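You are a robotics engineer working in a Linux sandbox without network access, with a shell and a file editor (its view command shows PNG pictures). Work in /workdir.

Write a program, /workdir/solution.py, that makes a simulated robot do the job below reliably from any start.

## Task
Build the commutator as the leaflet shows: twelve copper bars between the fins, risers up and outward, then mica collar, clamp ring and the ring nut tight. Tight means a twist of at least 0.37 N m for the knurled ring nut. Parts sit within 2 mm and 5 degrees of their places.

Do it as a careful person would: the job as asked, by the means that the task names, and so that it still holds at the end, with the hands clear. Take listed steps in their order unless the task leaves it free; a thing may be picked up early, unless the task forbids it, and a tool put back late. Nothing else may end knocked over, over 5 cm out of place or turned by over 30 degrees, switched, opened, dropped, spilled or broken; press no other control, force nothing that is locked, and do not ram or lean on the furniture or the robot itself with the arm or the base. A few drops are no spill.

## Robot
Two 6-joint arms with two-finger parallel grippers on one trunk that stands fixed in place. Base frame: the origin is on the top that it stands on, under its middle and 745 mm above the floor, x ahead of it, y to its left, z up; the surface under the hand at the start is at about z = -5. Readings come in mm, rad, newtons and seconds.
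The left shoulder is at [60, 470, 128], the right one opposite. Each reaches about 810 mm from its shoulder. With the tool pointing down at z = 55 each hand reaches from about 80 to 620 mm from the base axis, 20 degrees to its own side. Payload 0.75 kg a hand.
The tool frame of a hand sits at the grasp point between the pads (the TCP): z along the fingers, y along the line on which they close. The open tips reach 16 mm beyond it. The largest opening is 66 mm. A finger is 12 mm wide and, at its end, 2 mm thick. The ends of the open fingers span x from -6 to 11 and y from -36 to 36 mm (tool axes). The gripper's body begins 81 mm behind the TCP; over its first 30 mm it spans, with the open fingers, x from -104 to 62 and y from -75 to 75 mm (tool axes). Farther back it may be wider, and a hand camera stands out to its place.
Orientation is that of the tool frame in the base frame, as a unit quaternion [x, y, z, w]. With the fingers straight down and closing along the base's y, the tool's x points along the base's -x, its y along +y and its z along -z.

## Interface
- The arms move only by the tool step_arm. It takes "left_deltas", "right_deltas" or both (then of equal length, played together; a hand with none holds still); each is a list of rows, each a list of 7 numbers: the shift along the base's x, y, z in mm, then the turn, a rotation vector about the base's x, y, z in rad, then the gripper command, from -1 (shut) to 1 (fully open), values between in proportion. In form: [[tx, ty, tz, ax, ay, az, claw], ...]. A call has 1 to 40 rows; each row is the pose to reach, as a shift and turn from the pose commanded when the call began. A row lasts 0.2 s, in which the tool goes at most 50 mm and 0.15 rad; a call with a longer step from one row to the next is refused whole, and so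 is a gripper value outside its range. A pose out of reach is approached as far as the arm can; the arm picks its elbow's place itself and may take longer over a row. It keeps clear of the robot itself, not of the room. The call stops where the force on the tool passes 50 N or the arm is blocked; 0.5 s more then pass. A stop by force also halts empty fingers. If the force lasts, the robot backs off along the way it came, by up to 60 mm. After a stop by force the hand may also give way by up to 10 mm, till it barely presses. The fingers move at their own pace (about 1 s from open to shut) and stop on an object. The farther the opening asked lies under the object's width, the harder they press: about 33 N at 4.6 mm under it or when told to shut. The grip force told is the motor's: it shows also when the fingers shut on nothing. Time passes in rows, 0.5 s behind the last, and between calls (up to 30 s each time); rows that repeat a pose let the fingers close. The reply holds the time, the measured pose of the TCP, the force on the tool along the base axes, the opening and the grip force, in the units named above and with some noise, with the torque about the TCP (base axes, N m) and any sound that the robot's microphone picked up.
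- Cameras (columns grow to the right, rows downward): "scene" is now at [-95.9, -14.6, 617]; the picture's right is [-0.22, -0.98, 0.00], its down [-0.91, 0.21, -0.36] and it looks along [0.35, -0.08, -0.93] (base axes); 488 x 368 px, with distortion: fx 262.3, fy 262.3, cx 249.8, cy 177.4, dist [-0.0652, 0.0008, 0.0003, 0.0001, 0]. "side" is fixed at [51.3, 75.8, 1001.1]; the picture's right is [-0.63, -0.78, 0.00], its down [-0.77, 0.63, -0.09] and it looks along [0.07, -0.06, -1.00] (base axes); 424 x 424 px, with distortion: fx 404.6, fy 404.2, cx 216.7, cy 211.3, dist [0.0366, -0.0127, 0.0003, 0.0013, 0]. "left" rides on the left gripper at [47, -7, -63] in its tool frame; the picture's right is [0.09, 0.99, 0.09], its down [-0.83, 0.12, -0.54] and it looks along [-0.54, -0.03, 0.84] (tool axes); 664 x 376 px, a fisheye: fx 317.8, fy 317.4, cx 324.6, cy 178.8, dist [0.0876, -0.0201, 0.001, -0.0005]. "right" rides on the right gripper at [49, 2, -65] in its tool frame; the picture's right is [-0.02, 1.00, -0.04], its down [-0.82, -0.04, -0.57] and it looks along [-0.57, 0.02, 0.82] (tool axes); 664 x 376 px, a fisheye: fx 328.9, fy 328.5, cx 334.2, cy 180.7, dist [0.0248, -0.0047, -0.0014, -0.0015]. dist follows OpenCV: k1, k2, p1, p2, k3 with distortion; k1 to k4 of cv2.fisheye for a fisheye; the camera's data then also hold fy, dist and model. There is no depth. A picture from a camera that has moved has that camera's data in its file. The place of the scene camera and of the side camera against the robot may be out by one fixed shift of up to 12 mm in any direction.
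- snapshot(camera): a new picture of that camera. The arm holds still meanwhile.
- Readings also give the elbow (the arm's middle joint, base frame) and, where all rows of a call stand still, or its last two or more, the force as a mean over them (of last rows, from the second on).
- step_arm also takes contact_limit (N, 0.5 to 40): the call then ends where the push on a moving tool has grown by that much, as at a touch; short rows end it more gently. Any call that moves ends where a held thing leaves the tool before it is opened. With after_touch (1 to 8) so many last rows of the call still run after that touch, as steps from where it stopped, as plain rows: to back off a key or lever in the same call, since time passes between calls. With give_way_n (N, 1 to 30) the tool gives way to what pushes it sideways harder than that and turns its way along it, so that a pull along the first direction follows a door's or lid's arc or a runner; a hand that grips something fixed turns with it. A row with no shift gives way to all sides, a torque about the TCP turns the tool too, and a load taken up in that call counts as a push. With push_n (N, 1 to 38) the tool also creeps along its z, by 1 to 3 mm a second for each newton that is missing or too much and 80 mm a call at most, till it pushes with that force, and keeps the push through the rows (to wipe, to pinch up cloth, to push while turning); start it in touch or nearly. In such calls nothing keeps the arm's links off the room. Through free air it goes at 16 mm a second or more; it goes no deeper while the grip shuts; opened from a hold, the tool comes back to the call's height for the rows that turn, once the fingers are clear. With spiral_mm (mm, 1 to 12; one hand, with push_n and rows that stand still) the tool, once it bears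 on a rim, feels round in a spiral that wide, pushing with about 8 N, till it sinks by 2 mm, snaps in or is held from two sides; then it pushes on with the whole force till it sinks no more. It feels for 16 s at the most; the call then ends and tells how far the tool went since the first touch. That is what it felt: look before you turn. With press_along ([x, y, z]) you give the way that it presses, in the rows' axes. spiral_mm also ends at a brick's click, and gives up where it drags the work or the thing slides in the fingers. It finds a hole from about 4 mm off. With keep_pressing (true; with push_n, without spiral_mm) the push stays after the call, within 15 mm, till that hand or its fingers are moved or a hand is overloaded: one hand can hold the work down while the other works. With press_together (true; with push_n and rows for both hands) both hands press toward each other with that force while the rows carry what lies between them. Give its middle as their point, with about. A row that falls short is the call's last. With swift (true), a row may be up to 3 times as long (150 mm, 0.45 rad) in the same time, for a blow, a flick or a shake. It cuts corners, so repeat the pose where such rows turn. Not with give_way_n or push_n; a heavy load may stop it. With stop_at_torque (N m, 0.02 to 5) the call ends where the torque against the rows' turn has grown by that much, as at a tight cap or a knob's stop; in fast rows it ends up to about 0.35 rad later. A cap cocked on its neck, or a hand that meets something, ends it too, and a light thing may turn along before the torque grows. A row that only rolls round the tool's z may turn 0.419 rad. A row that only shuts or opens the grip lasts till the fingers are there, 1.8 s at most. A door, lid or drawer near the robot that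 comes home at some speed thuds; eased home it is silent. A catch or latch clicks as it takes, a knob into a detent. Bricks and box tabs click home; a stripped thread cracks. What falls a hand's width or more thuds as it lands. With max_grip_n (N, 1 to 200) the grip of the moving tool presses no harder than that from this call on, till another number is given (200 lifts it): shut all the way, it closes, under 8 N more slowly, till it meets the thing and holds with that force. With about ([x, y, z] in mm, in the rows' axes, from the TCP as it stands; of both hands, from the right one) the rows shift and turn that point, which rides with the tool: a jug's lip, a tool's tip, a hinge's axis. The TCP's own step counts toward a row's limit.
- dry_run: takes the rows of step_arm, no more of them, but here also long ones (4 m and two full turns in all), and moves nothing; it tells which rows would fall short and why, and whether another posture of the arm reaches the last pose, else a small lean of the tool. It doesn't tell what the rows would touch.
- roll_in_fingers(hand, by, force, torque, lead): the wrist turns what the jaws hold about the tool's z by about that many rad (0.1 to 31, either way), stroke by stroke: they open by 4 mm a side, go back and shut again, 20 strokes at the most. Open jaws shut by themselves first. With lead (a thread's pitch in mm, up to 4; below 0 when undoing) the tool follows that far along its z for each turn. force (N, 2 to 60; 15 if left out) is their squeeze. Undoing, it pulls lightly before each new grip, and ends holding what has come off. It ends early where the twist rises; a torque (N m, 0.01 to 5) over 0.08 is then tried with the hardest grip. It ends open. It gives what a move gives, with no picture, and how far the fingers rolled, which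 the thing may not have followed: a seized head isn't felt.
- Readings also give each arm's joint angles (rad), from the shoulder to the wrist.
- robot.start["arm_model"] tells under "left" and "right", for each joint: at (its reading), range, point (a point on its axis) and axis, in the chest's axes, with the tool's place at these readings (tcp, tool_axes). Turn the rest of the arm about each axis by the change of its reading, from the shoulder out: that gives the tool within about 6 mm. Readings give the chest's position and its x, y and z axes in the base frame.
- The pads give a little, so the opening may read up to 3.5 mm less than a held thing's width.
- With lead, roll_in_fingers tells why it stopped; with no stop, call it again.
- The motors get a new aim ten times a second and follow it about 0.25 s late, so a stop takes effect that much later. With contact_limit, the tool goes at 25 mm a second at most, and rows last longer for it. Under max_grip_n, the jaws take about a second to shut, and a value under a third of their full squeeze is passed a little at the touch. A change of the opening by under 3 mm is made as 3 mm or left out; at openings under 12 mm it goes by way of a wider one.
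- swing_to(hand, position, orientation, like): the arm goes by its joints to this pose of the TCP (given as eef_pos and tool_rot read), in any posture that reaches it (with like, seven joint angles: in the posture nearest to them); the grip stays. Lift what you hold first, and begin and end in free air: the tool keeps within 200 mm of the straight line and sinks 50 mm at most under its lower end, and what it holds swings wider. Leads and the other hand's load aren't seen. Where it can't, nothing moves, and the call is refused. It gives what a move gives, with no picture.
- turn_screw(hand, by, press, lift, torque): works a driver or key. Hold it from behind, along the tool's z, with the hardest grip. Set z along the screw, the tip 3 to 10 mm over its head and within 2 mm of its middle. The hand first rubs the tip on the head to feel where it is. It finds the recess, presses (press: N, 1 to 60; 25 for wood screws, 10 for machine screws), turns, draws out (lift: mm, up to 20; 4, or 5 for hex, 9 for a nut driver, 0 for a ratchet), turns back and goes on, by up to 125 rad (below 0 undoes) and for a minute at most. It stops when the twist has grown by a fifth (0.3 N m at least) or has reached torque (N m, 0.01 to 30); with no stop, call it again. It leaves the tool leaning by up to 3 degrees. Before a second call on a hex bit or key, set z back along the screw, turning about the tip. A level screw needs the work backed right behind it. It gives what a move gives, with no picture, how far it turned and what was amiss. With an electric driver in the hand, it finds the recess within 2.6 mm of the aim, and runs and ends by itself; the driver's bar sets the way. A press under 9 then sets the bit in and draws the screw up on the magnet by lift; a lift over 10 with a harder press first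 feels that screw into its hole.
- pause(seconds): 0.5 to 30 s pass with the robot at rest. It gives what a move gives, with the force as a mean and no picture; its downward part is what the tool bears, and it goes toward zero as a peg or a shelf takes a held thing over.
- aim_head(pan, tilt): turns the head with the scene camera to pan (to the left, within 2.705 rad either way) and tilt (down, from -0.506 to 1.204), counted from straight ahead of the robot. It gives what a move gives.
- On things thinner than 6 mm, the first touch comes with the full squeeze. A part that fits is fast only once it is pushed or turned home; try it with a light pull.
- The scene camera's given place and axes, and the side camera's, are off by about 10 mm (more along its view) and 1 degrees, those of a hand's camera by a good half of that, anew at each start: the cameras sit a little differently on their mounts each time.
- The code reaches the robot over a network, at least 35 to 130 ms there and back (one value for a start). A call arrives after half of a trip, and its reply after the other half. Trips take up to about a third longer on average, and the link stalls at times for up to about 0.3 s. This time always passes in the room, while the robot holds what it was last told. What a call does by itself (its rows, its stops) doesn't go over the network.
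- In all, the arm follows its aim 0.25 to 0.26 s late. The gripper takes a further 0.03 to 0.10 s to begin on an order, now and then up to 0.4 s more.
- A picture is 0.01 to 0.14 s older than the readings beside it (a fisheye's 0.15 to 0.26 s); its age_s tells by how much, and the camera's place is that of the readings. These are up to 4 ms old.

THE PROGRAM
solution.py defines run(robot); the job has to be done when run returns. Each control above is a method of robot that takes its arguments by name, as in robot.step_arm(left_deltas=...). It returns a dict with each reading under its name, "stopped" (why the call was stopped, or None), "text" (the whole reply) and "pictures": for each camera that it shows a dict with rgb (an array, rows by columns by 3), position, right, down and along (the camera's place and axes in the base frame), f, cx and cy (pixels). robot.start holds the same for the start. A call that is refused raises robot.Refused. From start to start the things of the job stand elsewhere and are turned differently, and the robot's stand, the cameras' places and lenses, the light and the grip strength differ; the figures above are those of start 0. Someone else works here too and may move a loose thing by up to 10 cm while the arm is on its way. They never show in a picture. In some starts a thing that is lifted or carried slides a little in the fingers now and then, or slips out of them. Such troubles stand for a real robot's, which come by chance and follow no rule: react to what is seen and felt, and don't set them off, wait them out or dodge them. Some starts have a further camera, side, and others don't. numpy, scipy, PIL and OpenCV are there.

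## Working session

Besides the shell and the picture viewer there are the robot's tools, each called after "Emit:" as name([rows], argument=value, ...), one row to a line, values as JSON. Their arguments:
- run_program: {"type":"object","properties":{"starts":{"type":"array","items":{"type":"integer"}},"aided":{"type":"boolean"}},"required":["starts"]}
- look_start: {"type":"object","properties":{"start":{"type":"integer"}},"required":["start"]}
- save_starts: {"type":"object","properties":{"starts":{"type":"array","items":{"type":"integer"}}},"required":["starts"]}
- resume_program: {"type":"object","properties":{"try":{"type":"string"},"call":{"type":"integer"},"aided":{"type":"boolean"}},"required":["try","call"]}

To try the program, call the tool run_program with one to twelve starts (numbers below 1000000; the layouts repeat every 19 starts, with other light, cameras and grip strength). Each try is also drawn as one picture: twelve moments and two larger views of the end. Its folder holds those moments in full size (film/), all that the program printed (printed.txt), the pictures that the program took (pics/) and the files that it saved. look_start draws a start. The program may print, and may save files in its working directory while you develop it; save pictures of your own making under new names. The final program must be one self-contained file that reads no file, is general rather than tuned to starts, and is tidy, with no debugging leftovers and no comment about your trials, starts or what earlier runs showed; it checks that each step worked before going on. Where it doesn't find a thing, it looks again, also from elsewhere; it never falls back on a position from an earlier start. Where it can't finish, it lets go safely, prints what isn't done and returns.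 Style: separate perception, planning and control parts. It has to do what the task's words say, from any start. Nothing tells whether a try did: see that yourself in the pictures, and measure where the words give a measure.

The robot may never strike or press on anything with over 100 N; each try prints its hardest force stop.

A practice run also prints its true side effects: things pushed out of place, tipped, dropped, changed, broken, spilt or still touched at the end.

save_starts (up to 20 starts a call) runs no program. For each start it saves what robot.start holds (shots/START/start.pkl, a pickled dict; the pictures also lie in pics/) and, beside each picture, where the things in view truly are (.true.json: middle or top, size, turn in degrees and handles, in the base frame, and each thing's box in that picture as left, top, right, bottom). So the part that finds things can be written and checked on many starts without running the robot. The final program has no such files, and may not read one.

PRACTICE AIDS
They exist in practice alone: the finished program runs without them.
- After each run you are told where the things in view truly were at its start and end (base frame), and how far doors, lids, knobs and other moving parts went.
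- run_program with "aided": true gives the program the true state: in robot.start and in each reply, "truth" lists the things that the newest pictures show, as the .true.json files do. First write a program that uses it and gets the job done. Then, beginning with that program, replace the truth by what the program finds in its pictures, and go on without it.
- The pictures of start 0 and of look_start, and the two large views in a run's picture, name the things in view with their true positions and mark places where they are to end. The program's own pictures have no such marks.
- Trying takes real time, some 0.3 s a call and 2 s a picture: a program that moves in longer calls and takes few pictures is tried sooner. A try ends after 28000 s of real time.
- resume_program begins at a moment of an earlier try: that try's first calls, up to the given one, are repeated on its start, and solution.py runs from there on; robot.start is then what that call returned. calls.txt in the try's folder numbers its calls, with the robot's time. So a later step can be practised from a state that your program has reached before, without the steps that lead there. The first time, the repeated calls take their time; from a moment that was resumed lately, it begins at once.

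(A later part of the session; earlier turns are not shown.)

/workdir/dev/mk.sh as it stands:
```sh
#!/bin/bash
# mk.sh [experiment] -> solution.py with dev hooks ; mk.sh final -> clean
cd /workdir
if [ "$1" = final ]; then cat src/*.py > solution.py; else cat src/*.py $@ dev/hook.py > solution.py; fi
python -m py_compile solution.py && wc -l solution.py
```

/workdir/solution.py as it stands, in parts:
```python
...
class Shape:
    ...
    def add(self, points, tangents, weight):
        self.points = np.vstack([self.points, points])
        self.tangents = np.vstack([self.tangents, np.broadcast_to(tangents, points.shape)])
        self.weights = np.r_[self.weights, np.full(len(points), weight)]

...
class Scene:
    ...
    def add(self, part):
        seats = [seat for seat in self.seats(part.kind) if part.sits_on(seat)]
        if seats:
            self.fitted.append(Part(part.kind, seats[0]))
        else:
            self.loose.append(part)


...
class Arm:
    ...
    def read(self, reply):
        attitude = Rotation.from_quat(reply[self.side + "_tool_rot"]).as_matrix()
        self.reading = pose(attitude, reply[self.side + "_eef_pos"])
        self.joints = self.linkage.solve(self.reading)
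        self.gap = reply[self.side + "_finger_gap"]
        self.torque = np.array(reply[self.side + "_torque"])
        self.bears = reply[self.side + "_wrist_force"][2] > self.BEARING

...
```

Emit:
run_program(starts=[46001,46002,46003,46004,46005])

```text
start 46001: the program ran to its end; ended at 1627 s after 654 calls; force stops 0; side effects: none; picture: runs/047_start46001/film.png
truly, at the start (base frame, mm): copper bar middle [200.0, 192.0, 28.0], turned 24.0 degrees; copper bar middle [218.0, 151.0, 28.0], turned 24.0 degrees; copper bar middle [236.0, 111.0, 28.0], turned 24.0 degrees; copper bar middle [263.0, 219.0, 28.0], turned 24.0 degrees; copper bar middle [281.0, 179.0, 28.0], turned 24.0 degrees; copper bar middle [299.0, 138.0, 28.0], turned 24.0 degrees; copper bar middle [116.0, -166.0, 28.0], turned -5.0 degrees; copper bar middle [117.0, -211.0, 28.0], turned 1.0 degrees; copper bar middle [117.0, -255.0, 28.0], turned 1.0 degrees; copper bar middle [185.0, -166.0, 28.0], turned 1.0 degrees; copper bar middle [185.0, -210.0, 28.0], turned 1.0 degrees; copper bar middle [186.0, -254.0, 28.0], turned 1.0 degrees; mica collar middle [383.0, 86.0, 7.0], turned -117.0 degrees; steel clamp ring middle [326.0, -191.0, 9.0], turned -85.0 degrees; knurled ring nut middle [262.0, -315.0, 4.0], turned -88.0 degrees; pocket block middle [245.0, 163.0, 6.0], turned -66.0 degrees
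truly, at the end (base frame, mm): copper bar middle [221.0, -42.0, 46.0], turned 166.0 degrees; copper bar middle [232.0, -23.0, 46.0], turned 135.0 degrees; copper bar middle [251.0, -12.0, 46.0], turned 106.0 degrees; copper bar middle [273.0, -11.0, 46.0], turned 76.0 degrees; copper bar middle [292.0, -21.0, 46.0], turned 47.0 degrees; copper bar middle [304.0, -40.0, 46.0], turned 17.0 degrees; copper bar middle [275.0, -93.0, 46.0], turned -74.0 degrees; copper bar middle [233.0, -83.0, 46.0], turned -134.0 degrees; copper bar middle [222.0, -64.0, 46.0], turned -164.0 degrees; copper bar middle [253.0, -94.0, 46.0], turned -104.0 degrees; copper bar middle [304.0, -62.0, 46.0], turned -15.0 degrees; copper bar middle [294.0, -82.0, 46.0], turned -44.0 degrees; mica collar middle [263.0, -52.0, 66.0], turned 115.0 degrees; steel clamp ring middle [263.0, -51.0, 70.0], turned -99.0 degrees; knurled ring nut middle [263.0, -52.0, 88.0], turned -132.0 degrees; pocket block middle [245.0, 163.0, 6.0], turned -66.0 degrees
trouble #247 stopped in row 6 (right hand): the held thing left the tool; the commanded pose is now the
trouble #337 let go copper bar no 1 at 0.82
twist 0.71
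Done: twelve bars, the collar and the clamp ring are fitted, and the ring nut is tight.
cpu 169 MB 248

start 46002: the program ran to its end; ended at 2398 s after 936 calls; force stops 0; side effects: none; picture: runs/047_start46002/film.png
truly, at the start (base frame, mm): copper bar middle [147.0, 221.0, 26.0], turned -4.0 degrees; copper bar middle [144.0, 177.0, 26.0], turned -4.0 degrees; copper bar middle [141.0, 132.0, 26.0], turned -4.0 degrees; copper bar middle [216.0, 217.0, 26.0], turned -4.0 degrees; copper bar middle [213.0, 172.0, 26.0], turned -4.0 degrees; copper bar middle [211.0, 128.0, 26.0], turned -4.0 degrees; copper bar middle [69.0, -161.0, 26.0], turned 15.0 degrees; copper bar middle [81.0, -204.0, 26.0], turned 15.0 degrees; copper bar middle [93.0, -247.0, 26.0], turned 15.0 degrees; copper bar middle [136.0, -143.0, 26.0], turned 15.0 degrees; copper bar middle [148.0, -186.0, 26.0], turned 15.0 degrees; copper bar middle [159.0, -229.0, 26.0], turned 15.0 degrees; mica collar middle [259.0, -259.0, 5.0], turned -134.0 degrees; steel clamp ring middle [276.0, -145.0, 7.0], turned -108.0 degrees; knurled ring nut middle [326.0, 240.0, 2.0], turned -92.0 degrees; pocket block middle [174.0, 175.0, 4.0], turned -94.0 degrees
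truly, at the end (base frame, mm): copper bar middle [209.0, 62.0, 44.0], turned 82.0 degrees; copper bar middle [187.0, 59.0, 44.0], turned 112.0 degrees; copper bar middle [169.0, 46.0, 44.0], turned 141.0 degrees; copper bar middle [242.0, 36.0, 44.0], turned 23.0 degrees; copper bar middle [229.0, 53.0, 44.0], turned 52.0 degrees; copper bar middle [245.0, 14.0, 44.0], turned -8.0 degrees; copper bar middle [163.0, 4.0, 44.0], turned -157.0 degrees; copper bar middle [177.0, -14.0, 44.0], turned -127.0 degrees; copper bar middle [197.0, -23.0, 44.0], turned -98.0 degrees; copper bar middle [160.0, 26.0, 44.0], turned 172.0 degrees; copper bar middle [218.0, -20.0, 44.0], turned -68.0 degrees; copper bar middle [236.0, -7.0, 44.0], turned -38.0 degrees; mica collar middle [203.0, 20.0, 64.0], turned 116.0 degrees; steel clamp ring middle [203.0, 20.0, 68.0], turned -67.0 degrees; knurled ring nut middle [203.0, 20.0, 87.0], turned 92.0 degrees; pocket block middle [171.0, 175.0, 4.0], turned -95.0 degrees
trouble #148 let go copper bar no 1 at 0.98
trouble #442 stopped in row 6 (right hand): the held thing left the tool; the commanded pose is now the
trouble #536 let go mica collar no 2 at 0.92
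trouble #666 let go clamp ring no 3 at 0.51
trouble #751 let go ring nut no 4 at 0.68
twist 0.57
Done: twelve bars, the collar and the clamp ring are fitted, and the ring nut is tight.
cpu 323 MB 252

start 46003: the program ran to its end; ended at 1997 s after 776 calls; force stops 0; side effects: none; picture: runs/047_start46003/film.png
truly, at the start (base frame, mm): copper bar middle [212.0, 131.0, 26.0], turned 16.0 degrees; copper bar middle [218.0, 89.0, 26.0], turned 7.0 degrees; copper bar middle [223.0, 47.0, 26.0], turned 13.0 degrees; copper bar middle [277.0, 139.0, 26.0], turned 7.0 degrees; copper bar middle [284.0, 96.0, 26.0], turned 8.0 degrees; copper bar middle [288.0, 55.0, 26.0], turned 7.0 degrees; copper bar middle [259.0, -152.0, 26.0], turned -12.0 degrees; copper bar middle [250.0, -193.0, 26.0], turned -12.0 degrees; copper bar middle [241.0, -234.0, 26.0], turned -12.0 degrees; copper bar middle [324.0, -165.0, 26.0], turned -12.0 degrees; copper bar middle [315.0, -207.0, 26.0], turned -12.0 degrees; copper bar middle [306.0, -248.0, 26.0], turned -12.0 degrees; mica collar middle [416.0, -224.0, 7.0], turned -101.0 degrees; steel clamp ring middle [403.0, 94.0, 9.0], turned -102.0 degrees; knurled ring nut middle [382.0, -355.0, 3.0], turned 127.0 degrees; pocket block middle [245.0, 92.0, 6.0], turned -83.0 degrees
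truly, at the end (base frame, mm): copper bar middle [293.0, -10.0, 43.0], turned 116.0 degrees; copper bar middle [277.0, -24.0, 43.0], turned 146.0 degrees; copper bar middle [271.0, -44.0, 43.0], turned 176.0 degrees; copper bar middle [348.0, -30.0, 43.0], turned 26.0 degrees; copper bar middle [334.0, -14.0, 43.0], turned 57.0 degrees; copper bar middle [314.0, -6.0, 43.0], turned 87.0 degrees; copper bar middle [275.0, -65.0, 43.0], turned -154.0 degrees; copper bar middle [289.0, -81.0, 43.0], turned -124.0 degrees; copper bar middle [308.0, -88.0, 43.0], turned -94.0 degrees; copper bar middle [352.0, -50.0, 43.0], turned -4.0 degrees; copper bar middle [345.0, -71.0, 43.0], turned -34.0 degrees; copper bar middle [329.0, -84.0, 43.0], turned -64.0 degrees; mica collar middle [311.0, -48.0, 63.0], turned 142.0 degrees; steel clamp ring middle [311.0, -47.0, 67.0], turned -83.0 degrees; knurled ring nut middle [311.0, -47.0, 84.0], turned 126.0 degrees; pocket block middle [277.0, -199.0, 6.0], turned -102.0 degrees
trouble #172 let go copper bar no 1 at 0.44
trouble #461 let go copper bar no 2 at 0.73
twist 0.56
Done: twelve bars, the collar and the clamp ring are fitted, and the ring nut is tight.
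cpu 427 MB 253

start 46004: the program ran to its end; ended at 2129 s after 843 calls; force stops 0; side effects: none; picture: runs/047_start46004/film.png
truly, at the start (base frame, mm): copper bar middle [159.0, 187.0, 29.0], turned -14.0 degrees; copper bar middle [156.0, 142.0, 29.0], turned -3.0 degrees; copper bar middle [154.0, 97.0, 29.0], turned -3.0 degrees; copper bar middle [228.0, 183.0, 29.0], turned -2.0 degrees; copper bar middle [226.0, 138.0, 29.0], turned -3.0 degrees; copper bar middle [224.0, 94.0, 29.0], turned -3.0 degrees; copper bar middle [196.0, -203.0, 29.0], turned -3.0 degrees; copper bar middle [193.0, -247.0, 29.0], turned -3.0 degrees; copper bar middle [191.0, -291.0, 29.0], turned -14.0 degrees; copper bar middle [265.0, -207.0, 29.0], turned -3.0 degrees; copper bar middle [263.0, -252.0, 29.0], turned -3.0 degrees; copper bar middle [260.0, -296.0, 29.0], turned -3.0 degrees; mica collar middle [419.0, 152.0, 8.0], turned -71.0 degrees; steel clamp ring middle [391.0, -250.0, 10.0], turned -93.0 degrees; knurled ring nut middle [495.0, -300.0, 5.0], turned -62.0 degrees; pocket block middle [186.0, 140.0, 7.0], turned -93.0 degrees
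truly, at the end (base frame, mm): copper bar middle [275.0, -17.0, 47.0], turned 116.0 degrees; copper bar middle [252.0, -53.0, 47.0], turned 177.0 degrees; copper bar middle [259.0, -32.0, 47.0], turned 146.0 degrees; copper bar middle [333.0, -36.0, 47.0], turned 26.0 degrees; copper bar middle [318.0, -19.0, 47.0], turned 56.0 degrees; copper bar middle [297.0, -13.0, 47.0], turned 86.0 degrees; copper bar middle [256.0, -75.0, 47.0], turned -153.0 degrees; copper bar middle [271.0, -92.0, 47.0], turned -122.0 degrees; copper bar middle [338.0, -58.0, 47.0], turned -3.0 degrees; copper bar middle [314.0, -94.0, 47.0], turned -63.0 degrees; copper bar middle [293.0, -98.0, 47.0], turned -93.0 degrees; copper bar middle [331.0, -79.0, 47.0], turned -33.0 degrees; mica collar middle [295.0, -55.0, 68.0], turned -99.0 degrees; steel clamp ring middle [294.0, -55.0, 72.0], turned -121.0 degrees; knurled ring nut middle [295.0, -56.0, 90.0], turned 144.0 degrees; pocket block middle [223.0, -248.0, 7.0], turned -94.0 degrees
trouble #127 let go copper bar no 1 at 0.81
trouble #215 let go copper bar no 2 at 0.70
trouble #348 let go copper bar no 3 at 0.41
trouble #520 let go copper bar no 4 at 0.95
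twist 0.62
Done: twelve bars, the collar and the clamp ring are fitted, and the ring nut is tight.
cpu 269 MB 251

start 46005: the program ran to its end; ended at 1871 s after 742 calls; force stops 0; side effects: none; picture: runs/047_start46005/film.png
truly, at the start (base frame, mm): copper bar middle [164.0, 176.0, 23.0], turned 2.0 degrees; copper bar middle [165.0, 130.0, 23.0], turned 11.0 degrees; copper bar middle [166.0, 86.0, 23.0], turned 2.0 degrees; copper bar middle [233.0, 177.0, 23.0], turned -8.0 degrees; copper bar middle [234.0, 133.0, 23.0], turned 2.0 degrees; copper bar middle [236.0, 88.0, 23.0], turned 2.0 degrees; copper bar middle [201.0, -204.0, 23.0], turned -22.0 degrees; copper bar middle [176.0, -241.0, 23.0], turned -34.0 degrees; copper bar middle [151.0, -278.0, 23.0], turned -34.0 degrees; copper bar middle [258.0, -243.0, 23.0], turned -34.0 degrees; copper bar middle [233.0, -280.0, 23.0], turned -34.0 degrees; copper bar middle [208.0, -317.0, 23.0], turned -34.0 degrees; mica collar middle [351.0, 177.0, 2.0], turned -103.0 degrees; steel clamp ring middle [378.0, -147.0, 4.0], turned -79.0 degrees; knurled ring nut middle [344.0, -287.0, -1.0], turned -64.0 degrees; pocket block middle [194.0, 132.0, 1.0], turned -88.0 degrees
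truly, at the end (base frame, mm): copper bar middle [225.0, -38.0, 41.0], turned 173.0 degrees; copper bar middle [251.0, -5.0, 41.0], turned 113.0 degrees; copper bar middle [234.0, -18.0, 41.0], turned 142.0 degrees; copper bar middle [294.0, -10.0, 41.0], turned 53.0 degrees; copper bar middle [228.0, -61.0, 41.0], turned -157.0 degrees; copper bar middle [273.0, -2.0, 41.0], turned 84.0 degrees; copper bar middle [307.0, -28.0, 41.0], turned 23.0 degrees; copper bar middle [262.0, -86.0, 41.0], turned -98.0 degrees; copper bar middle [242.0, -78.0, 41.0], turned -127.0 degrees; copper bar middle [311.0, -50.0, 41.0], turned -7.0 degrees; copper bar middle [302.0, -70.0, 41.0], turned -37.0 degrees; copper bar middle [284.0, -83.0, 41.0], turned -68.0 degrees; mica collar middle [268.0, -44.0, 62.0], turned 72.0 degrees; steel clamp ring middle [268.0, -44.0, 66.0], turned -109.0 degrees; knurled ring nut middle [268.0, -44.0, 84.0], turned -24.0 degrees; pocket block middle [200.0, -258.0, 1.0], turned -124.0 degrees
trouble #107 let go copper bar no 1 at 0.86
trouble #262 let go copper bar no 2 at 0.40
trouble #531 let go mica collar no 3 at 0.77
twist 0.71
Done: twelve bars, the collar and the clamp ring are fitted, and the ring nut is tight.
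cpu 197 MB 249
```

```bash
cd /workdir && grep -c "leant" runs/047*/say.txt; dev/mk.sh final && cp solution.py solution_final_ctx9.py.bak && awk 'length>120{print FILENAME": "FNR" too long"}' solution.py; python - <<'EOF'
import ast,re,collections
s=open('/workdir/solution.py').read(); t=ast.parse(s)
words=collections.Counter(re.findall(r'[A-Za-z_]\w*',s)); names=set()
for n in ast.walk(t):
    if isinstance(n,(ast.FunctionDef,ast.ClassDef)): names.add(n.name)
    elif isinstance(n,ast.Name) and isinstance(n.ctx,ast.Store): names.add(n.id)
    elif isinstance(n,ast.Attribute) and isinstance(n.ctx,ast.Store): names.add(n.attr)
    elif isinstance(n,ast.alias): names.add((n.asname or n.name).split('.')[0])
print('used once:',[n for n in names if words[n]<2])
EOF
grep -n -i -E "open\(|pickle|truth|print\(|debug|trial|earlier|TODO" solution.py; head -30 solution.py; grep -n "^# [A-Z]" solution.py; sed -n '/def examine/,/^class Builder/p' solution.py; python -c "print([n%19 for n in range(760012,760024)])"
```

```text
runs/047_start46001/say.txt:0
runs/047_start46002/say.txt:0
runs/047_start46003/say.txt:0
runs/047_start46004/say.txt:0
runs/047_start46005/say.txt:0
2043 solution.py
used once: ['run']
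2041:        print(f"Not done: {builder.undone()} ({obstacle}).")
2043:        print("Done: twelve bars, the collar and the clamp ring are fitted, and the ring nut is tight.")
"""Builds the commutator: twelve bars, the mica collar, the clamp ring and the ring nut.

Lengths are in mm, angles in rad, and a pose is a 4 x 4 matrix.
"""
import contextlib
import copy
import itertools

import cv2
import numpy as np
from scipy.optimize import least_squares, linear_sum_assignment
from scipy.spatial import ConvexHull
from scipy.spatial.transform import Rotation

# ======================================================================================
# Geometry
# ======================================================================================

DEG = np.pi / 180
X, Y, Z = np.eye(3)
DOWN = np.diag([-1.0, 1.0, -1.0, 1.0])


def pose(rotation=None, position=(0, 0, 0)):
    result = np.eye(4)
    if rotation is not None:
        result[:3, :3] = rotation
    result[:3, 3] = position
    return result

16:# Geometry
96:# Perception: shapes
202:# Perception: the parts at their nominal size
405:# Perception: pictures, and fitting shapes to them
617:# Perception: finding things in the base frame
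741:# Perception: where the hands and their cameras truly are
827:# Perception: what stands where
1037:# Planning: the arms' kinematics
1135:# Planning: grips, and which arm takes what where
1421:# Control
    def examine(self, scene, kind, points):
        """Looks closely round each point that is within reach, and yields what is most like the part there."""
        for point in points:
            arm = self.planner.nearest(point)
            views = self.planner.close_views(arm, point, scene)
            if len(views) > 1 and self.planner.in_work_area(point[None]):
                looks = self.visit(arm, views)
                closer = [spot for spot in scene.suspects(kind, looks, point) if length(spot - point) < 35]
                for spot in closer[:1] + [point]:
                    yield scene.seated(kind, looks, spot) or scene.identify(kind, looks, spot)

    def track_down(self, scene, kind, points):
        """The best find round the points, if there is a sound one."""
        best = Part(kind, None, 0.0)
        for part in itertools.islice(self.examine(scene, kind, points), 14):
            best = max(best, part, key=lambda candidate: candidate.score)
            if best.score > Fit.SURE:
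                break
        return best if best.score > Fit.SOUND else None

    def seek(self, scene, kind):
        """Finds a missing part: first among all that stands upright, then wherever something like it shows.

        One that seems to stand just where it was lost may be askew, so it gets a closer look too.
        """
        near = Part(kind, scene.seats(kind)[0]).middle if scene.lost is None else scene.lost
        looks = self.survey()
        scene.search(looks)
        there = [part for part in scene.parts(kind) if length(part.middle - near) < 20]
        scene.loose = [part for part in scene.loose if part not in there]
        scene.lost = None
        if there and there[0].score > Fit.SURE:
            scene.add(self.track_down(scene, kind, [there[0].middle]) or there[0])
        elif scene.lacks(kind):
            points = scene.suspects(kind, looks, near)
            part = self.track_down(scene, kind, points[:3] + [near] + points[3:])
            if part is None:
                raise Trouble(f"a {kind.NAME} is not to be found")
            scene.add(part)


class Builder:
[12, 13, 14, 15, 16, 17, 18, 0, 1, 2, 3, 4]
```

```bash
cd /workdir && cat src/*.py | cmp - solution.py && echo clean build in place
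```

```text
clean build in place
```

Emit:
run_program(starts=[760012,760013,760014,760015,760016,760017,760018,760019,760020,760021,760022,760023])

```text
start 760012: the program ran to its end; ended at 1950 s after 765 calls; force stops 0; side effects: none; picture: runs/048_start760012/film.png
truly, at the start (base frame, mm): copper bar middle [247.0, 161.0, 23.0], turned -47.0 degrees; copper bar middle [216.0, 132.0, 23.0], turned -47.0 degrees; copper bar middle [184.0, 103.0, 23.0], turned -47.0 degrees; copper bar middle [292.0, 112.0, 23.0], turned -36.0 degrees; copper bar middle [261.0, 83.0, 23.0], turned -47.0 degrees; copper bar middle [230.0, 54.0, 23.0], turned -47.0 degrees; copper bar middle [181.0, -195.0, 23.0], turned 15.0 degrees; copper bar middle [192.0, -237.0, 23.0], turned 15.0 degrees; copper bar middle [203.0, -278.0, 23.0], turned 15.0 degrees; copper bar middle [245.0, -178.0, 23.0], turned 24.0 degrees; copper bar middle [256.0, -220.0, 23.0], turned 15.0 degrees; copper bar middle [267.0, -261.0, 23.0], turned 14.0 degrees; mica collar middle [335.0, -196.0, 3.0], turned -85.0 degrees; steel clamp ring middle [448.0, 29.0, 5.0], turned 6.0 degrees; knurled ring nut middle [281.0, -405.0, -1.0], turned -91.0 degrees; pocket block middle [235.0, 111.0, 2.0], turned -137.0 degrees
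truly, at the end (base frame, mm): copper bar middle [245.0, -75.0, 40.0], turned 177.0 degrees; copper bar middle [267.0, -41.0, 40.0], turned 117.0 degrees; copper bar middle [308.0, -42.0, 40.0], turned 57.0 degrees; copper bar middle [322.0, -58.0, 40.0], turned 28.0 degrees; copper bar middle [288.0, -36.0, 40.0], turned 87.0 degrees; copper bar middle [251.0, -55.0, 40.0], turned 147.0 degrees; copper bar middle [249.0, -96.0, 40.0], turned -152.0 degrees; copper bar middle [263.0, -112.0, 40.0], turned -122.0 degrees; copper bar middle [284.0, -118.0, 40.0], turned -94.0 degrees; copper bar middle [305.0, -114.0, 40.0], turned -63.0 degrees; copper bar middle [327.0, -79.0, 40.0], turned -3.0 degrees; copper bar middle [320.0, -99.0, 40.0], turned -33.0 degrees; mica collar middle [286.0, -77.0, 60.0], turned -111.0 degrees; steel clamp ring middle [286.0, -77.0, 64.0], turned -86.0 degrees; knurled ring nut middle [286.0, -77.0, 81.0], turned -167.0 degrees; pocket block middle [219.0, -229.0, 2.0], turned -75.0 degrees
Done: twelve bars, the collar and the clamp ring are fitted, and the ring nut is tight.

start 760013: the program ran to its end; ended at 1294 s after 542 calls; force stops 0; side effects: none; picture: runs/048_start760013/film.png
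truly, at the start (base frame, mm): copper bar middle [-3.0, 201.0, 23.0], turned 19.0 degrees; copper bar middle [11.0, 160.0, 23.0], turned 28.0 degrees; copper bar middle [24.0, 121.0, 23.0], turned 6.0 degrees; copper bar middle [60.0, 222.0, 23.0], turned 19.0 degrees; copper bar middle [73.0, 182.0, 23.0], turned 30.0 degrees; copper bar middle [87.0, 142.0, 23.0], turned 19.0 degrees; copper bar middle [199.0, -149.0, 23.0], turned -8.0 degrees; copper bar middle [194.0, -191.0, 23.0], turned -8.0 degrees; copper bar middle [188.0, -233.0, 23.0], turned -8.0 degrees; copper bar middle [265.0, -158.0, 23.0], turned -8.0 degrees; copper bar middle [259.0, -200.0, 23.0], turned -8.0 degrees; copper bar middle [253.0, -242.0, 23.0], turned -8.0 degrees; mica collar middle [242.0, 239.0, 3.0], turned -133.0 degrees; steel clamp ring middle [370.0, -130.0, 5.0], turned -81.0 degrees; knurled ring nut middle [217.0, -334.0, 0.0], turned -93.0 degrees; leaflet middle [531.0, 49.0, 119.0], turned -80.0 degrees
truly, at the end (base frame, mm): copper bar middle [234.0, 34.0, 40.0], turned 68.0 degrees; copper bar middle [177.0, -9.0, 40.0], turned -173.0 degrees; copper bar middle [180.0, 12.0, 40.0], turned 158.0 degrees; copper bar middle [250.0, 20.0, 40.0], turned 38.0 degrees; copper bar middle [213.0, 36.0, 40.0], turned 97.0 degrees; copper bar middle [193.0, 28.0, 40.0], turned 127.0 degrees; copper bar middle [202.0, -42.0, 40.0], turned -112.0 degrees; copper bar middle [223.0, -45.0, 40.0], turned -82.0 degrees; copper bar middle [186.0, -28.0, 40.0], turned -142.0 degrees; copper bar middle [259.0, 1.0, 40.0], turned 8.0 degrees; copper bar middle [255.0, -20.0, 40.0], turned -23.0 degrees; copper bar middle [242.0, -37.0, 40.0], turned -53.0 degrees; mica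 collar middle [218.0, -4.0, 60.0], turned -171.0 degrees; steel clamp ring middle [218.0, -4.0, 64.0], turned -96.0 degrees; knurled ring nut middle [218.0, -4.0, 81.0], turned 42.0 degrees; pocket block middle [221.0, -195.0, 2.0], turned -98.0 degrees
Done: twelve bars, the collar and the clamp ring are fitted, and the ring nut is tight.

start 760014: the program ran to its end; ended at 1136 s after 509 calls; force stops 0; side effects: none; picture: runs/048_start760014/film.png
truly, at the start (base frame, mm): copper bar middle [98.0, 124.0, 21.0], turned -6.0 degrees; copper bar middle [93.0, 81.0, 21.0], turned -6.0 degrees; copper bar middle [89.0, 39.0, 21.0], turned -6.0 degrees; copper bar middle [164.0, 117.0, 21.0], turned -6.0 degrees; copper bar middle [160.0, 75.0, 21.0], turned -6.0 degrees; copper bar middle [156.0, 32.0, 21.0], turned -1.0 degrees; copper bar middle [148.0, -174.0, 21.0], turned -22.0 degrees; copper bar middle [137.0, -215.0, 21.0], turned -15.0 degrees; copper bar middle [126.0, -257.0, 21.0], turned -15.0 degrees; copper bar middle [212.0, -191.0, 21.0], turned -15.0 degrees; copper bar middle [201.0, -233.0, 21.0], turned -23.0 degrees; copper bar middle [190.0, -274.0, 21.0], turned -15.0 degrees; mica collar middle [317.0, -218.0, 1.0], turned -75.0 degrees; steel clamp ring middle [316.0, 196.0, 3.0], turned -165.0 degrees; knurled ring nut middle [231.0, -342.0, -3.0], turned -56.0 degrees; leaflet middle [511.0, 10.0, 120.0], turned -91.0 degrees
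truly, at the end (base frame, mm): copper bar middle [285.0, -35.0, 38.0], turned 32.0 degrees; copper bar middle [229.0, -21.0, 38.0], turned 122.0 degrees; copper bar middle [292.0, -55.0, 38.0], turned 2.0 degrees; copper bar middle [270.0, -20.0, 38.0], turned 63.0 degrees; copper bar middle [249.0, -15.0, 38.0], turned 92.0 degrees; copper bar middle [214.0, -37.0, 38.0], turned 151.0 degrees; copper bar middle [216.0, -78.0, 38.0], turned -148.0 degrees; copper bar middle [231.0, -93.0, 38.0], turned -118.0 degrees; copper bar middle [209.0, -57.0, 38.0], turned -178.0 degrees; copper bar middle [251.0, -98.0, 38.0], turned -88.0 degrees; copper bar middle [272.0, -92.0, 38.0], turned -59.0 degrees; copper bar middle [287.0, -76.0, 38.0], turned -29.0 degrees; mica collar middle [250.0, -56.0, 58.0], turned -53.0 degrees; steel clamp ring middle [250.0, -56.0, 62.0], turned 172.0 degrees; knurled ring nut middle [250.0, -56.0, 79.0], turned 54.0 degrees; pocket block middle [164.0, -223.0, 0.0], turned -105.0 degrees
Done: twelve bars, the collar and the clamp ring are fitted, and the ring nut is tight.

start 760015: the program ran to its end; ended at 1179 s after 524 calls; force stops 0; side effects: none; picture: runs/048_start760015/film.png
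truly, at the start (base frame, mm): copper bar middle [145.0, 319.0, 31.0], turned 9.0 degrees; copper bar middle [152.0, 275.0, 31.0], turned 9.0 degrees; copper bar middle [159.0, 231.0, 31.0], turned -2.0 degrees; copper bar middle [213.0, 331.0, 31.0], turned 9.0 degrees; copper bar middle [221.0, 286.0, 31.0], turned 9.0 degrees; copper bar middle [228.0, 242.0, 31.0], turned 12.0 degrees; copper bar middle [235.0, -147.0, 31.0], turned -14.0 degrees; copper bar middle [225.0, -191.0, 31.0], turned -14.0 degrees; copper bar middle [214.0, -234.0, 31.0], turned -20.0 degrees; copper bar middle [304.0, -163.0, 31.0], turned -23.0 degrees; copper bar middle [292.0, -208.0, 31.0], turned -14.0 degrees; copper bar middle [281.0, -251.0, 31.0], turned -14.0 degrees; mica collar middle [316.0, 218.0, 10.0], turned -110.0 degrees; steel clamp ring middle [351.0, -91.0, 12.0], turned -98.0 degrees; knurled ring nut middle [380.0, -219.0, 6.0], turned -86.0 degrees; pocket block middle [181.0, 280.0, 9.0], turned -81.0 degrees
truly, at the end (base frame, mm): copper bar middle [262.0, 91.0, 49.0], turned 99.0 degrees; copper bar middle [241.0, 81.0, 49.0], turned 129.0 degrees; copper bar middle [229.0, 63.0, 49.0], turned 159.0 degrees; copper bar middle [303.0, 75.0, 49.0], turned 40.0 degrees; copper bar middle [284.0, 88.0, 49.0], turned 69.0 degrees; copper bar middle [312.0, 55.0, 49.0], turned 10.0 degrees; copper bar middle [254.0, 8.0, 49.0], turned -110.0 degrees; copper bar middle [235.0, 20.0, 49.0], turned -140.0 degrees; copper bar middle [226.0, 41.0, 49.0], turned -170.0 degrees; copper bar middle [309.0, 33.0, 49.0], turned -20.0 degrees; copper bar middle [296.0, 15.0, 49.0], turned -50.0 degrees; copper bar middle [276.0, 5.0, 49.0], turned -80.0 degrees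; mica collar middle [269.0, 48.0, 70.0], turned -101.0 degrees; steel clamp ring middle [269.0, 49.0, 74.0], turned -112.0 degrees; knurled ring nut middle [269.0, 48.0, 92.0], turned -149.0 degrees; pocket block middle [181.0, 280.0, 9.0], turned -81.0 degrees
Done: twelve bars, the collar and the clamp ring are fitted, and the ring nut is tight.

start 760016: the program ran to its end; ended at 1112 s after 493 calls; force stops 0; side effects: none; picture: runs/048_start760016/film.png
truly, at the start (base frame, mm): copper bar middle [209.0, 205.0, 23.0], turned -5.0 degrees; copper bar middle [199.0, 165.0, 23.0], turned -14.0 degrees; copper bar middle [189.0, 124.0, 23.0], turned -14.0 degrees; copper bar middle [272.0, 189.0, 23.0], turned -14.0 degrees; copper bar middle [262.0, 149.0, 23.0], turned -14.0 degrees; copper bar middle [252.0, 109.0, 23.0], turned -14.0 degrees; copper bar middle [165.0, -195.0, 23.0], turned 48.0 degrees; copper bar middle [196.0, -223.0, 23.0], turned 48.0 degrees; copper bar middle [227.0, -251.0, 23.0], turned 48.0 degrees; copper bar middle [209.0, -147.0, 23.0], turned 48.0 degrees; copper bar middle [240.0, -175.0, 23.0], turned 48.0 degrees; copper bar middle [270.0, -202.0, 23.0], turned 36.0 degrees; mica collar middle [387.0, 143.0, 4.0], turned -104.0 degrees; steel clamp ring middle [397.0, -149.0, 6.0], turned -112.0 degrees; knurled ring nut middle [421.0, -246.0, 1.0], turned -76.0 degrees; pocket block middle [226.0, 158.0, 3.0], turned -104.0 degrees
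truly, at the end (base frame, mm): copper bar middle [278.0, 13.0, 40.0], turned 98.0 degrees; copper bar middle [259.0, 5.0, 40.0], turned 127.0 degrees; copper bar middle [246.0, -11.0, 40.0], turned 158.0 degrees; copper bar middle [315.0, -2.0, 40.0], turned 38.0 degrees; copper bar middle [323.0, -21.0, 40.0], turned 7.0 degrees; copper bar middle [298.0, 11.0, 40.0], turned 68.0 degrees; copper bar middle [243.0, -32.0, 40.0], turned -172.0 degrees; copper bar middle [268.0, -63.0, 40.0], turned -112.0 degrees; copper bar middle [307.0, -58.0, 40.0], turned -52.0 degrees; copper bar middle [252.0, -51.0, 40.0], turned -142.0 degrees; copper bar middle [288.0, -66.0, 40.0], turned -82.0 degrees; copper bar middle [320.0, -42.0, 40.0], turned -22.0 degrees; mica collar middle [283.0, -26.0, 59.0], turned 39.0 degrees; steel clamp ring middle [283.0, -25.0, 63.0], turned -150.0 degrees; knurled ring nut middle [283.0, -26.0, 80.0], turned -171.0 degrees; pocket block middle [214.0, -203.0, 3.0], turned -43.0 degrees
Done: twelve bars, the collar and the clamp ring are fitted, and the ring nut is tight.

start 760017: the program ran to its end; ended at 1131 s after 502 calls; force stops 0; side effects: none; picture: runs/048_start760017/film.png
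truly, at the start (base frame, mm): copper bar middle [148.0, 180.0, 22.0], turned 10.0 degrees; copper bar middle [156.0, 138.0, 22.0], turned 10.0 degrees; copper bar middle [163.0, 96.0, 22.0], turned 10.0 degrees; copper bar middle [213.0, 192.0, 22.0], turned 10.0 degrees; copper bar middle [221.0, 150.0, 22.0], turned 10.0 degrees; copper bar middle [228.0, 108.0, 22.0], turned 10.0 degrees; copper bar middle [233.0, -196.0, 22.0], turned 33.0 degrees; copper bar middle [256.0, -232.0, 22.0], turned 33.0 degrees; copper bar middle [280.0, -268.0, 22.0], turned 41.0 degrees; copper bar middle [289.0, -160.0, 22.0], turned 33.0 degrees; copper bar middle [312.0, -196.0, 22.0], turned 27.0 degrees; copper bar middle [335.0, -232.0, 22.0], turned 33.0 degrees; mica collar middle [447.0, -24.0, 2.0], turned -57.0 degrees; steel clamp ring middle [405.0, 162.0, 4.0], turned -89.0 degrees; knurled ring nut middle [402.0, -126.0, -1.0], turned -72.0 degrees; pocket block middle [280.0, -217.0, 1.0], turned -57.0 degrees
truly, at the end (base frame, mm): copper bar middle [298.0, 46.0, 39.0], turned 100.0 degrees; copper bar middle [279.0, 38.0, 39.0], turned 129.0 degrees; copper bar middle [267.0, 20.0, 39.0], turned 159.0 degrees; copper bar middle [336.0, 32.0, 39.0], turned 40.0 degrees; copper bar middle [319.0, 44.0, 39.0], turned 70.0 degrees; copper bar middle [345.0, 13.0, 39.0], turned 10.0 degrees; copper bar middle [265.0, -1.0, 39.0], turned -171.0 degrees; copper bar middle [291.0, -32.0, 39.0], turned -110.0 degrees; copper bar middle [274.0, -20.0, 39.0], turned -141.0 degrees; copper bar middle [312.0, -34.0, 39.0], turned -81.0 degrees; copper bar middle [331.0, -25.0, 39.0], turned -50.0 degrees; copper bar middle [344.0, -8.0, 39.0], turned -20.0 degrees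; mica collar middle [306.0, 6.0, 58.0], turned -160.0 degrees; steel clamp ring middle [306.0, 6.0, 62.0], turned -56.0 degrees; knurled ring nut middle [305.0, 6.0, 80.0], turned -6.0 degrees; pocket block middle [279.0, -218.0, 1.0], turned -57.0 degrees
Done: twelve bars, the collar and the clamp ring are fitted, and the ring nut is tight.

start 760018: the program ran to its end; ended at 1113 s after 496 calls; force stops 0; side effects: none; picture: runs/048_start760018/film.png
truly, at the start (base frame, mm): copper bar middle [269.0, 243.0, 21.0], turned -17.0 degrees; copper bar middle [257.0, 201.0, 21.0], turned -24.0 degrees; copper bar middle [244.0, 158.0, 21.0], turned -17.0 degrees; copper bar middle [335.0, 223.0, 21.0], turned -17.0 degrees; copper bar middle [322.0, 180.0, 21.0], turned -29.0 degrees; copper bar middle [310.0, 138.0, 21.0], turned -17.0 degrees; copper bar middle [178.0, -162.0, 21.0], turned -29.0 degrees; copper bar middle [157.0, -200.0, 21.0], turned -24.0 degrees; copper bar middle [136.0, -239.0, 21.0], turned -29.0 degrees; copper bar middle [238.0, -195.0, 21.0], turned -29.0 degrees; copper bar middle [217.0, -233.0, 21.0], turned -27.0 degrees; copper bar middle [196.0, -272.0, 21.0], turned -29.0 degrees; mica collar middle [412.0, 108.0, 0.0], turned -76.0 degrees; steel clamp ring middle [400.0, -151.0, 2.0], turned -90.0 degrees; knurled ring nut middle [390.0, -247.0, -3.0], turned -152.0 degrees; pocket block middle [284.0, 192.0, -1.0], turned -107.0 degrees
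truly, at the end (base frame, mm): copper bar middle [266.0, 55.0, 38.0], turned 110.0 degrees; copper bar middle [239.0, 23.0, 38.0], turned 172.0 degrees; copper bar middle [248.0, 43.0, 38.0], turned 140.0 degrees; copper bar middle [321.0, 31.0, 38.0], turned 22.0 degrees; copper bar middle [307.0, 49.0, 38.0], turned 51.0 degrees; copper bar middle [287.0, 58.0, 38.0], turned 81.0 degrees; copper bar middle [254.0, -17.0, 38.0], turned -130.0 degrees; copper bar middle [296.0, -24.0, 38.0], turned -70.0 degrees; copper bar middle [241.0, 0.0, 38.0], turned -158.0 degrees; copper bar middle [323.0, 9.0, 38.0], turned -8.0 degrees; copper bar middle [314.0, -11.0, 38.0], turned -39.0 degrees; copper bar middle [274.0, -26.0, 38.0], turned -100.0 degrees; mica collar middle [281.0, 16.0, 59.0], turned -40.0 degrees; steel clamp ring middle [281.0, 17.0, 63.0], turned 13.0 degrees; knurled ring nut middle [281.0, 16.0, 81.0], turned 97.0 degrees; pocket block middle [284.0, 192.0, -1.0], turned -107.0 degrees
Done: twelve bars, the collar and the clamp ring are fitted, and the ring nut is tight.

start 760019: the program ran to its end; ended at 1616 s after 678 calls; force stops 0; side effects: none; picture: runs/048_start760019/film.png
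truly, at the start (base frame, mm): copper bar middle [51.0, 187.0, 24.0], turned 46.0 degrees; copper bar middle [87.0, 162.0, 24.0], turned 56.0 degrees; copper bar middle [122.0, 138.0, 24.0], turned 56.0 degrees; copper bar middle [89.0, 241.0, 24.0], turned 56.0 degrees; copper bar middle [124.0, 217.0, 24.0], turned 59.0 degrees; copper bar middle [160.0, 193.0, 24.0], turned 66.0 degrees; copper bar middle [168.0, -170.0, 24.0], turned -1.0 degrees; copper bar middle [168.0, -213.0, 24.0], turned -1.0 degrees; copper bar middle [168.0, -256.0, 24.0], turned -1.0 degrees; copper bar middle [235.0, -171.0, 24.0], turned -1.0 degrees; copper bar middle [234.0, -214.0, 24.0], turned -1.0 degrees; copper bar middle [234.0, -256.0, 24.0], turned -1.0 degrees; mica collar middle [278.0, 192.0, 4.0], turned -59.0 degrees; steel clamp ring middle [351.0, -14.0, 6.0], turned -88.0 degrees; knurled ring nut middle [295.0, -321.0, 1.0], turned 23.0 degrees; leaflet middle [515.0, 111.0, 136.0], turned -75.0 degrees
truly, at the end (base frame, mm): copper bar middle [189.0, -9.0, 41.0], turned -165.0 degrees; copper bar middle [189.0, 13.0, 41.0], turned 165.0 degrees; copper bar middle [200.0, 31.0, 41.0], turned 134.0 degrees; copper bar middle [218.0, 41.0, 41.0], turned 105.0 degrees; copper bar middle [239.0, 41.0, 41.0], turned 75.0 degrees; copper bar middle [258.0, 30.0, 41.0], turned 45.0 degrees; copper bar middle [268.0, 12.0, 41.0], turned 15.0 degrees; copper bar middle [217.0, -38.0, 41.0], turned -105.0 degrees; copper bar middle [199.0, -28.0, 41.0], turned -135.0 degrees; copper bar middle [238.0, -38.0, 41.0], turned -75.0 degrees; copper bar middle [257.0, -28.0, 41.0], turned -46.0 degrees; copper bar middle [268.0, -10.0, 41.0], turned -15.0 degrees;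 mica collar middle [229.0, 1.0, 61.0], turned -62.0 degrees; steel clamp ring middle [229.0, 1.0, 65.0], turned -97.0 degrees; knurled ring nut middle [228.0, 1.0, 82.0], turned 19.0 degrees; pocket block middle [196.0, -214.0, 3.0], turned -90.0 degrees
Done: twelve bars, the collar and the clamp ring are fitted, and the ring nut is tight.

start 760020: the program ran to its end; ended at 1137 s after 491 calls; force stops 0; side effects: none; picture: runs/048_start760020/film.png
truly, at the start (base frame, mm): copper bar middle [115.0, 215.0, 21.0], turned 14.0 degrees; copper bar middle [126.0, 172.0, 21.0], turned 14.0 degrees; copper bar middle [136.0, 130.0, 21.0], turned 2.0 degrees; copper bar middle [181.0, 231.0, 21.0], turned 14.0 degrees; copper bar middle [192.0, 189.0, 21.0], turned 18.0 degrees; copper bar middle [202.0, 147.0, 21.0], turned 3.0 degrees; copper bar middle [158.0, -153.0, 21.0], turned -7.0 degrees; copper bar middle [144.0, -194.0, 21.0], turned -12.0 degrees; copper bar middle [130.0, -236.0, 21.0], turned -19.0 degrees; copper bar middle [223.0, -175.0, 21.0], turned -19.0 degrees; copper bar middle [209.0, -216.0, 21.0], turned -19.0 degrees; copper bar middle [194.0, -258.0, 21.0], turned -28.0 degrees; mica collar middle [307.0, 101.0, 1.0], turned -89.0 degrees; steel clamp ring middle [311.0, -186.0, 3.0], turned -110.0 degrees; knurled ring nut middle [402.0, -323.0, -3.0], turned -82.0 degrees; leaflet middle [518.0, -31.0, 132.0], turned -87.0 degrees
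truly, at the end (base frame, mm): copper bar middle [235.0, 8.0, 39.0], turned 90.0 degrees; copper bar middle [214.0, 2.0, 39.0], turned 119.0 degrees; copper bar middle [199.0, -13.0, 39.0], turned 150.0 degrees; copper bar middle [272.0, -13.0, 39.0], turned 31.0 degrees; copper bar middle [257.0, 2.0, 39.0], turned 61.0 degrees; copper bar middle [193.0, -34.0, 39.0], turned -179.0 degrees; copper bar middle [198.0, -55.0, 39.0], turned -150.0 degrees; copper bar middle [214.0, -70.0, 39.0], turned -120.0 degrees; copper bar middle [235.0, -77.0, 39.0], turned -91.0 degrees; copper bar middle [278.0, -34.0, 39.0], turned -1.0 degrees; copper bar middle [272.0, -55.0, 39.0], turned -31.0 degrees; copper bar middle [256.0, -71.0, 39.0], turned -60.0 degrees; mica collar middle [235.0, -35.0, 59.0], turned -90.0 degrees; steel clamp ring middle [235.0, -34.0, 63.0], turned -88.0 degrees; knurled ring nut middle [235.0, -34.0, 81.0], turned -61.0 degrees; pocket block middle [171.0, -204.0, 0.0], turned -109.0 degrees
Done: twelve bars, the collar and the clamp ring are fitted, and the ring nut is tight.

start 760021: the program ran to its end; ended at 1274 s after 535 calls; force stops 0; side effects: none; picture: runs/048_start760021/film.png
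truly, at the start (base frame, mm): copper bar middle [200.0, 192.0, 28.0], turned 24.0 degrees; copper bar middle [218.0, 151.0, 28.0], turned 24.0 degrees; copper bar middle [236.0, 111.0, 28.0], turned 24.0 degrees; copper bar middle [263.0, 219.0, 28.0], turned 24.0 degrees; copper bar middle [281.0, 179.0, 28.0], turned 24.0 degrees; copper bar middle [299.0, 138.0, 28.0], turned 24.0 degrees; copper bar middle [116.0, -166.0, 28.0], turned -5.0 degrees; copper bar middle [117.0, -211.0, 28.0], turned 1.0 degrees; copper bar middle [117.0, -255.0, 28.0], turned 1.0 degrees; copper bar middle [185.0, -166.0, 28.0], turned 1.0 degrees; copper bar middle [185.0, -210.0, 28.0], turned 1.0 degrees; copper bar middle [186.0, -254.0, 28.0], turned 1.0 degrees; mica collar middle [383.0, 86.0, 7.0], turned -117.0 degrees; steel clamp ring middle [326.0, -191.0, 9.0], turned -85.0 degrees; knurled ring nut middle [262.0, -315.0, 4.0], turned -88.0 degrees; leaflet middle [549.0, -112.0, 127.0], turned -111.0 degrees
truly, at the end (base frame, mm): copper bar middle [222.0, -42.0, 46.0], turned 165.0 degrees; copper bar middle [232.0, -22.0, 46.0], turned 135.0 degrees; copper bar middle [251.0, -11.0, 46.0], turned 106.0 degrees; copper bar middle [273.0, -11.0, 46.0], turned 76.0 degrees; copper bar middle [292.0, -21.0, 46.0], turned 46.0 degrees; copper bar middle [303.0, -40.0, 46.0], turned 15.0 degrees; copper bar middle [222.0, -64.0, 46.0], turned -163.0 degrees; copper bar middle [234.0, -83.0, 46.0], turned -132.0 degrees; copper bar middle [274.0, -93.0, 46.0], turned -74.0 degrees; copper bar middle [253.0, -93.0, 46.0], turned -104.0 degrees; copper bar middle [304.0, -62.0, 46.0], turned -14.0 degrees; copper bar middle [293.0, -81.0, 46.0], turned -44.0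 degrees; mica collar middle [263.0, -51.0, 66.0], turned 117.0 degrees; steel clamp ring middle [263.0, -51.0, 70.0], turned -76.0 degrees; knurled ring nut middle [263.0, -52.0, 88.0], turned -135.0 degrees; pocket block middle [245.0, 163.0, 6.0], turned -66.0 degrees
Done: twelve bars, the collar and the clamp ring are fitted, and the ring nut is tight.

start 760022: the program ran to its end; ended at 1399 s after 592 calls; force stops 0; side effects: none; picture: runs/048_start760022/film.png
truly, at the start (base frame, mm): copper bar middle [147.0, 221.0, 26.0], turned -4.0 degrees; copper bar middle [144.0, 177.0, 26.0], turned -4.0 degrees; copper bar middle [141.0, 132.0, 26.0], turned -4.0 degrees; copper bar middle [216.0, 217.0, 26.0], turned -4.0 degrees; copper bar middle [213.0, 172.0, 26.0], turned -4.0 degrees; copper bar middle [211.0, 128.0, 26.0], turned -4.0 degrees; copper bar middle [69.0, -161.0, 26.0], turned 15.0 degrees; copper bar middle [81.0, -204.0, 26.0], turned 15.0 degrees; copper bar middle [93.0, -247.0, 26.0], turned 15.0 degrees; copper bar middle [136.0, -143.0, 26.0], turned 15.0 degrees; copper bar middle [148.0, -186.0, 26.0], turned 15.0 degrees; copper bar middle [159.0, -229.0, 26.0], turned 15.0 degrees; mica collar middle [259.0, -259.0, 5.0], turned -134.0 degrees; steel clamp ring middle [276.0, -145.0, 7.0], turned -108.0 degrees; knurled ring nut middle [326.0, 240.0, 2.0], turned -92.0 degrees; leaflet middle [506.0, 34.0, 137.0], turned -93.0 degrees
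truly, at the end (base frame, mm): copper bar middle [208.0, 62.0, 44.0], turned 83.0 degrees; copper bar middle [187.0, 60.0, 44.0], turned 111.0 degrees; copper bar middle [169.0, 46.0, 44.0], turned 141.0 degrees; copper bar middle [243.0, 36.0, 44.0], turned 22.0 degrees; copper bar middle [245.0, 14.0, 44.0], turned -8.0 degrees; copper bar middle [229.0, 54.0, 44.0], turned 52.0 degrees; copper bar middle [163.0, 4.0, 44.0], turned -156.0 degrees; copper bar middle [177.0, -14.0, 44.0], turned -127.0 degrees; copper bar middle [219.0, -20.0, 44.0], turned -69.0 degrees; copper bar middle [197.0, -22.0, 44.0], turned -98.0 degrees; copper bar middle [237.0, -7.0, 44.0], turned -37.0 degrees; copper bar middle [160.0, 26.0, 44.0], turned 172.0 degrees; mica collar middle [203.0, 21.0, 64.0], turned -75.0 degrees; steel clamp ring middle [202.0, 20.0, 68.0], turned -72.0 degrees; knurled ring nut middle [203.0, 20.0, 87.0], turned 43.0 degrees; pocket block middle [174.0, 175.0, 4.0], turned -94.0 degrees
Done: twelve bars, the collar and the clamp ring are fitted, and the ring nut is tight.

start 760023: the program ran to its end; ended at 1096 s after 494 calls; force stops 0; side effects: none; picture: runs/048_start760023/film.png
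truly, at the start (base frame, mm): copper bar middle [212.0, 131.0, 26.0], turned 16.0 degrees; copper bar middle [218.0, 89.0, 26.0], turned 7.0 degrees; copper bar middle [223.0, 47.0, 26.0], turned 13.0 degrees; copper bar middle [277.0, 139.0, 26.0], turned 7.0 degrees; copper bar middle [284.0, 96.0, 26.0], turned 7.0 degrees; copper bar middle [288.0, 55.0, 26.0], turned 7.0 degrees; copper bar middle [259.0, -151.0, 26.0], turned -12.0 degrees; copper bar middle [250.0, -193.0, 26.0], turned -12.0 degrees; copper bar middle [241.0, -234.0, 26.0], turned -12.0 degrees; copper bar middle [324.0, -165.0, 26.0], turned -12.0 degrees; copper bar middle [315.0, -207.0, 26.0], turned -12.0 degrees; copper bar middle [306.0, -248.0, 26.0], turned -12.0 degrees; mica collar middle [416.0, -224.0, 7.0], turned -101.0 degrees; steel clamp ring middle [403.0, 94.0, 9.0], turned -102.0 degrees; knurled ring nut middle [382.0, -355.0, 3.0], turned 127.0 degrees; pocket block middle [278.0, -199.0, 6.0], turned -102.0 degrees
truly, at the end (base frame, mm): copper bar middle [293.0, -11.0, 43.0], turned 115.0 degrees; copper bar middle [277.0, -24.0, 43.0], turned 146.0 degrees; copper bar middle [271.0, -44.0, 43.0], turned 175.0 degrees; copper bar middle [348.0, -30.0, 43.0], turned 26.0 degrees; copper bar middle [334.0, -13.0, 43.0], turned 57.0 degrees; copper bar middle [314.0, -7.0, 43.0], turned 85.0 degrees; copper bar middle [275.0, -65.0, 43.0], turned -153.0 degrees; copper bar middle [289.0, -81.0, 43.0], turned -124.0 degrees; copper bar middle [308.0, -88.0, 43.0], turned -95.0 degrees; copper bar middle [352.0, -50.0, 43.0], turned -4.0 degrees; copper bar middle [345.0, -70.0, 43.0], turned -34.0 degrees; copper bar middle [329.0, -84.0, 43.0], turned -64.0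 degrees; mica collar middle [312.0, -48.0, 63.0], turned 143.0 degrees; steel clamp ring middle [311.0, -48.0, 67.0], turned -83.0 degrees; knurled ring nut middle [311.0, -47.0, 84.0], turned 124.0 degrees; pocket block middle [277.0, -199.0, 6.0], turned -102.0 degrees
Done: twelve bars, the collar and the clamp ring are fitted, and the ring nut is tight.
```

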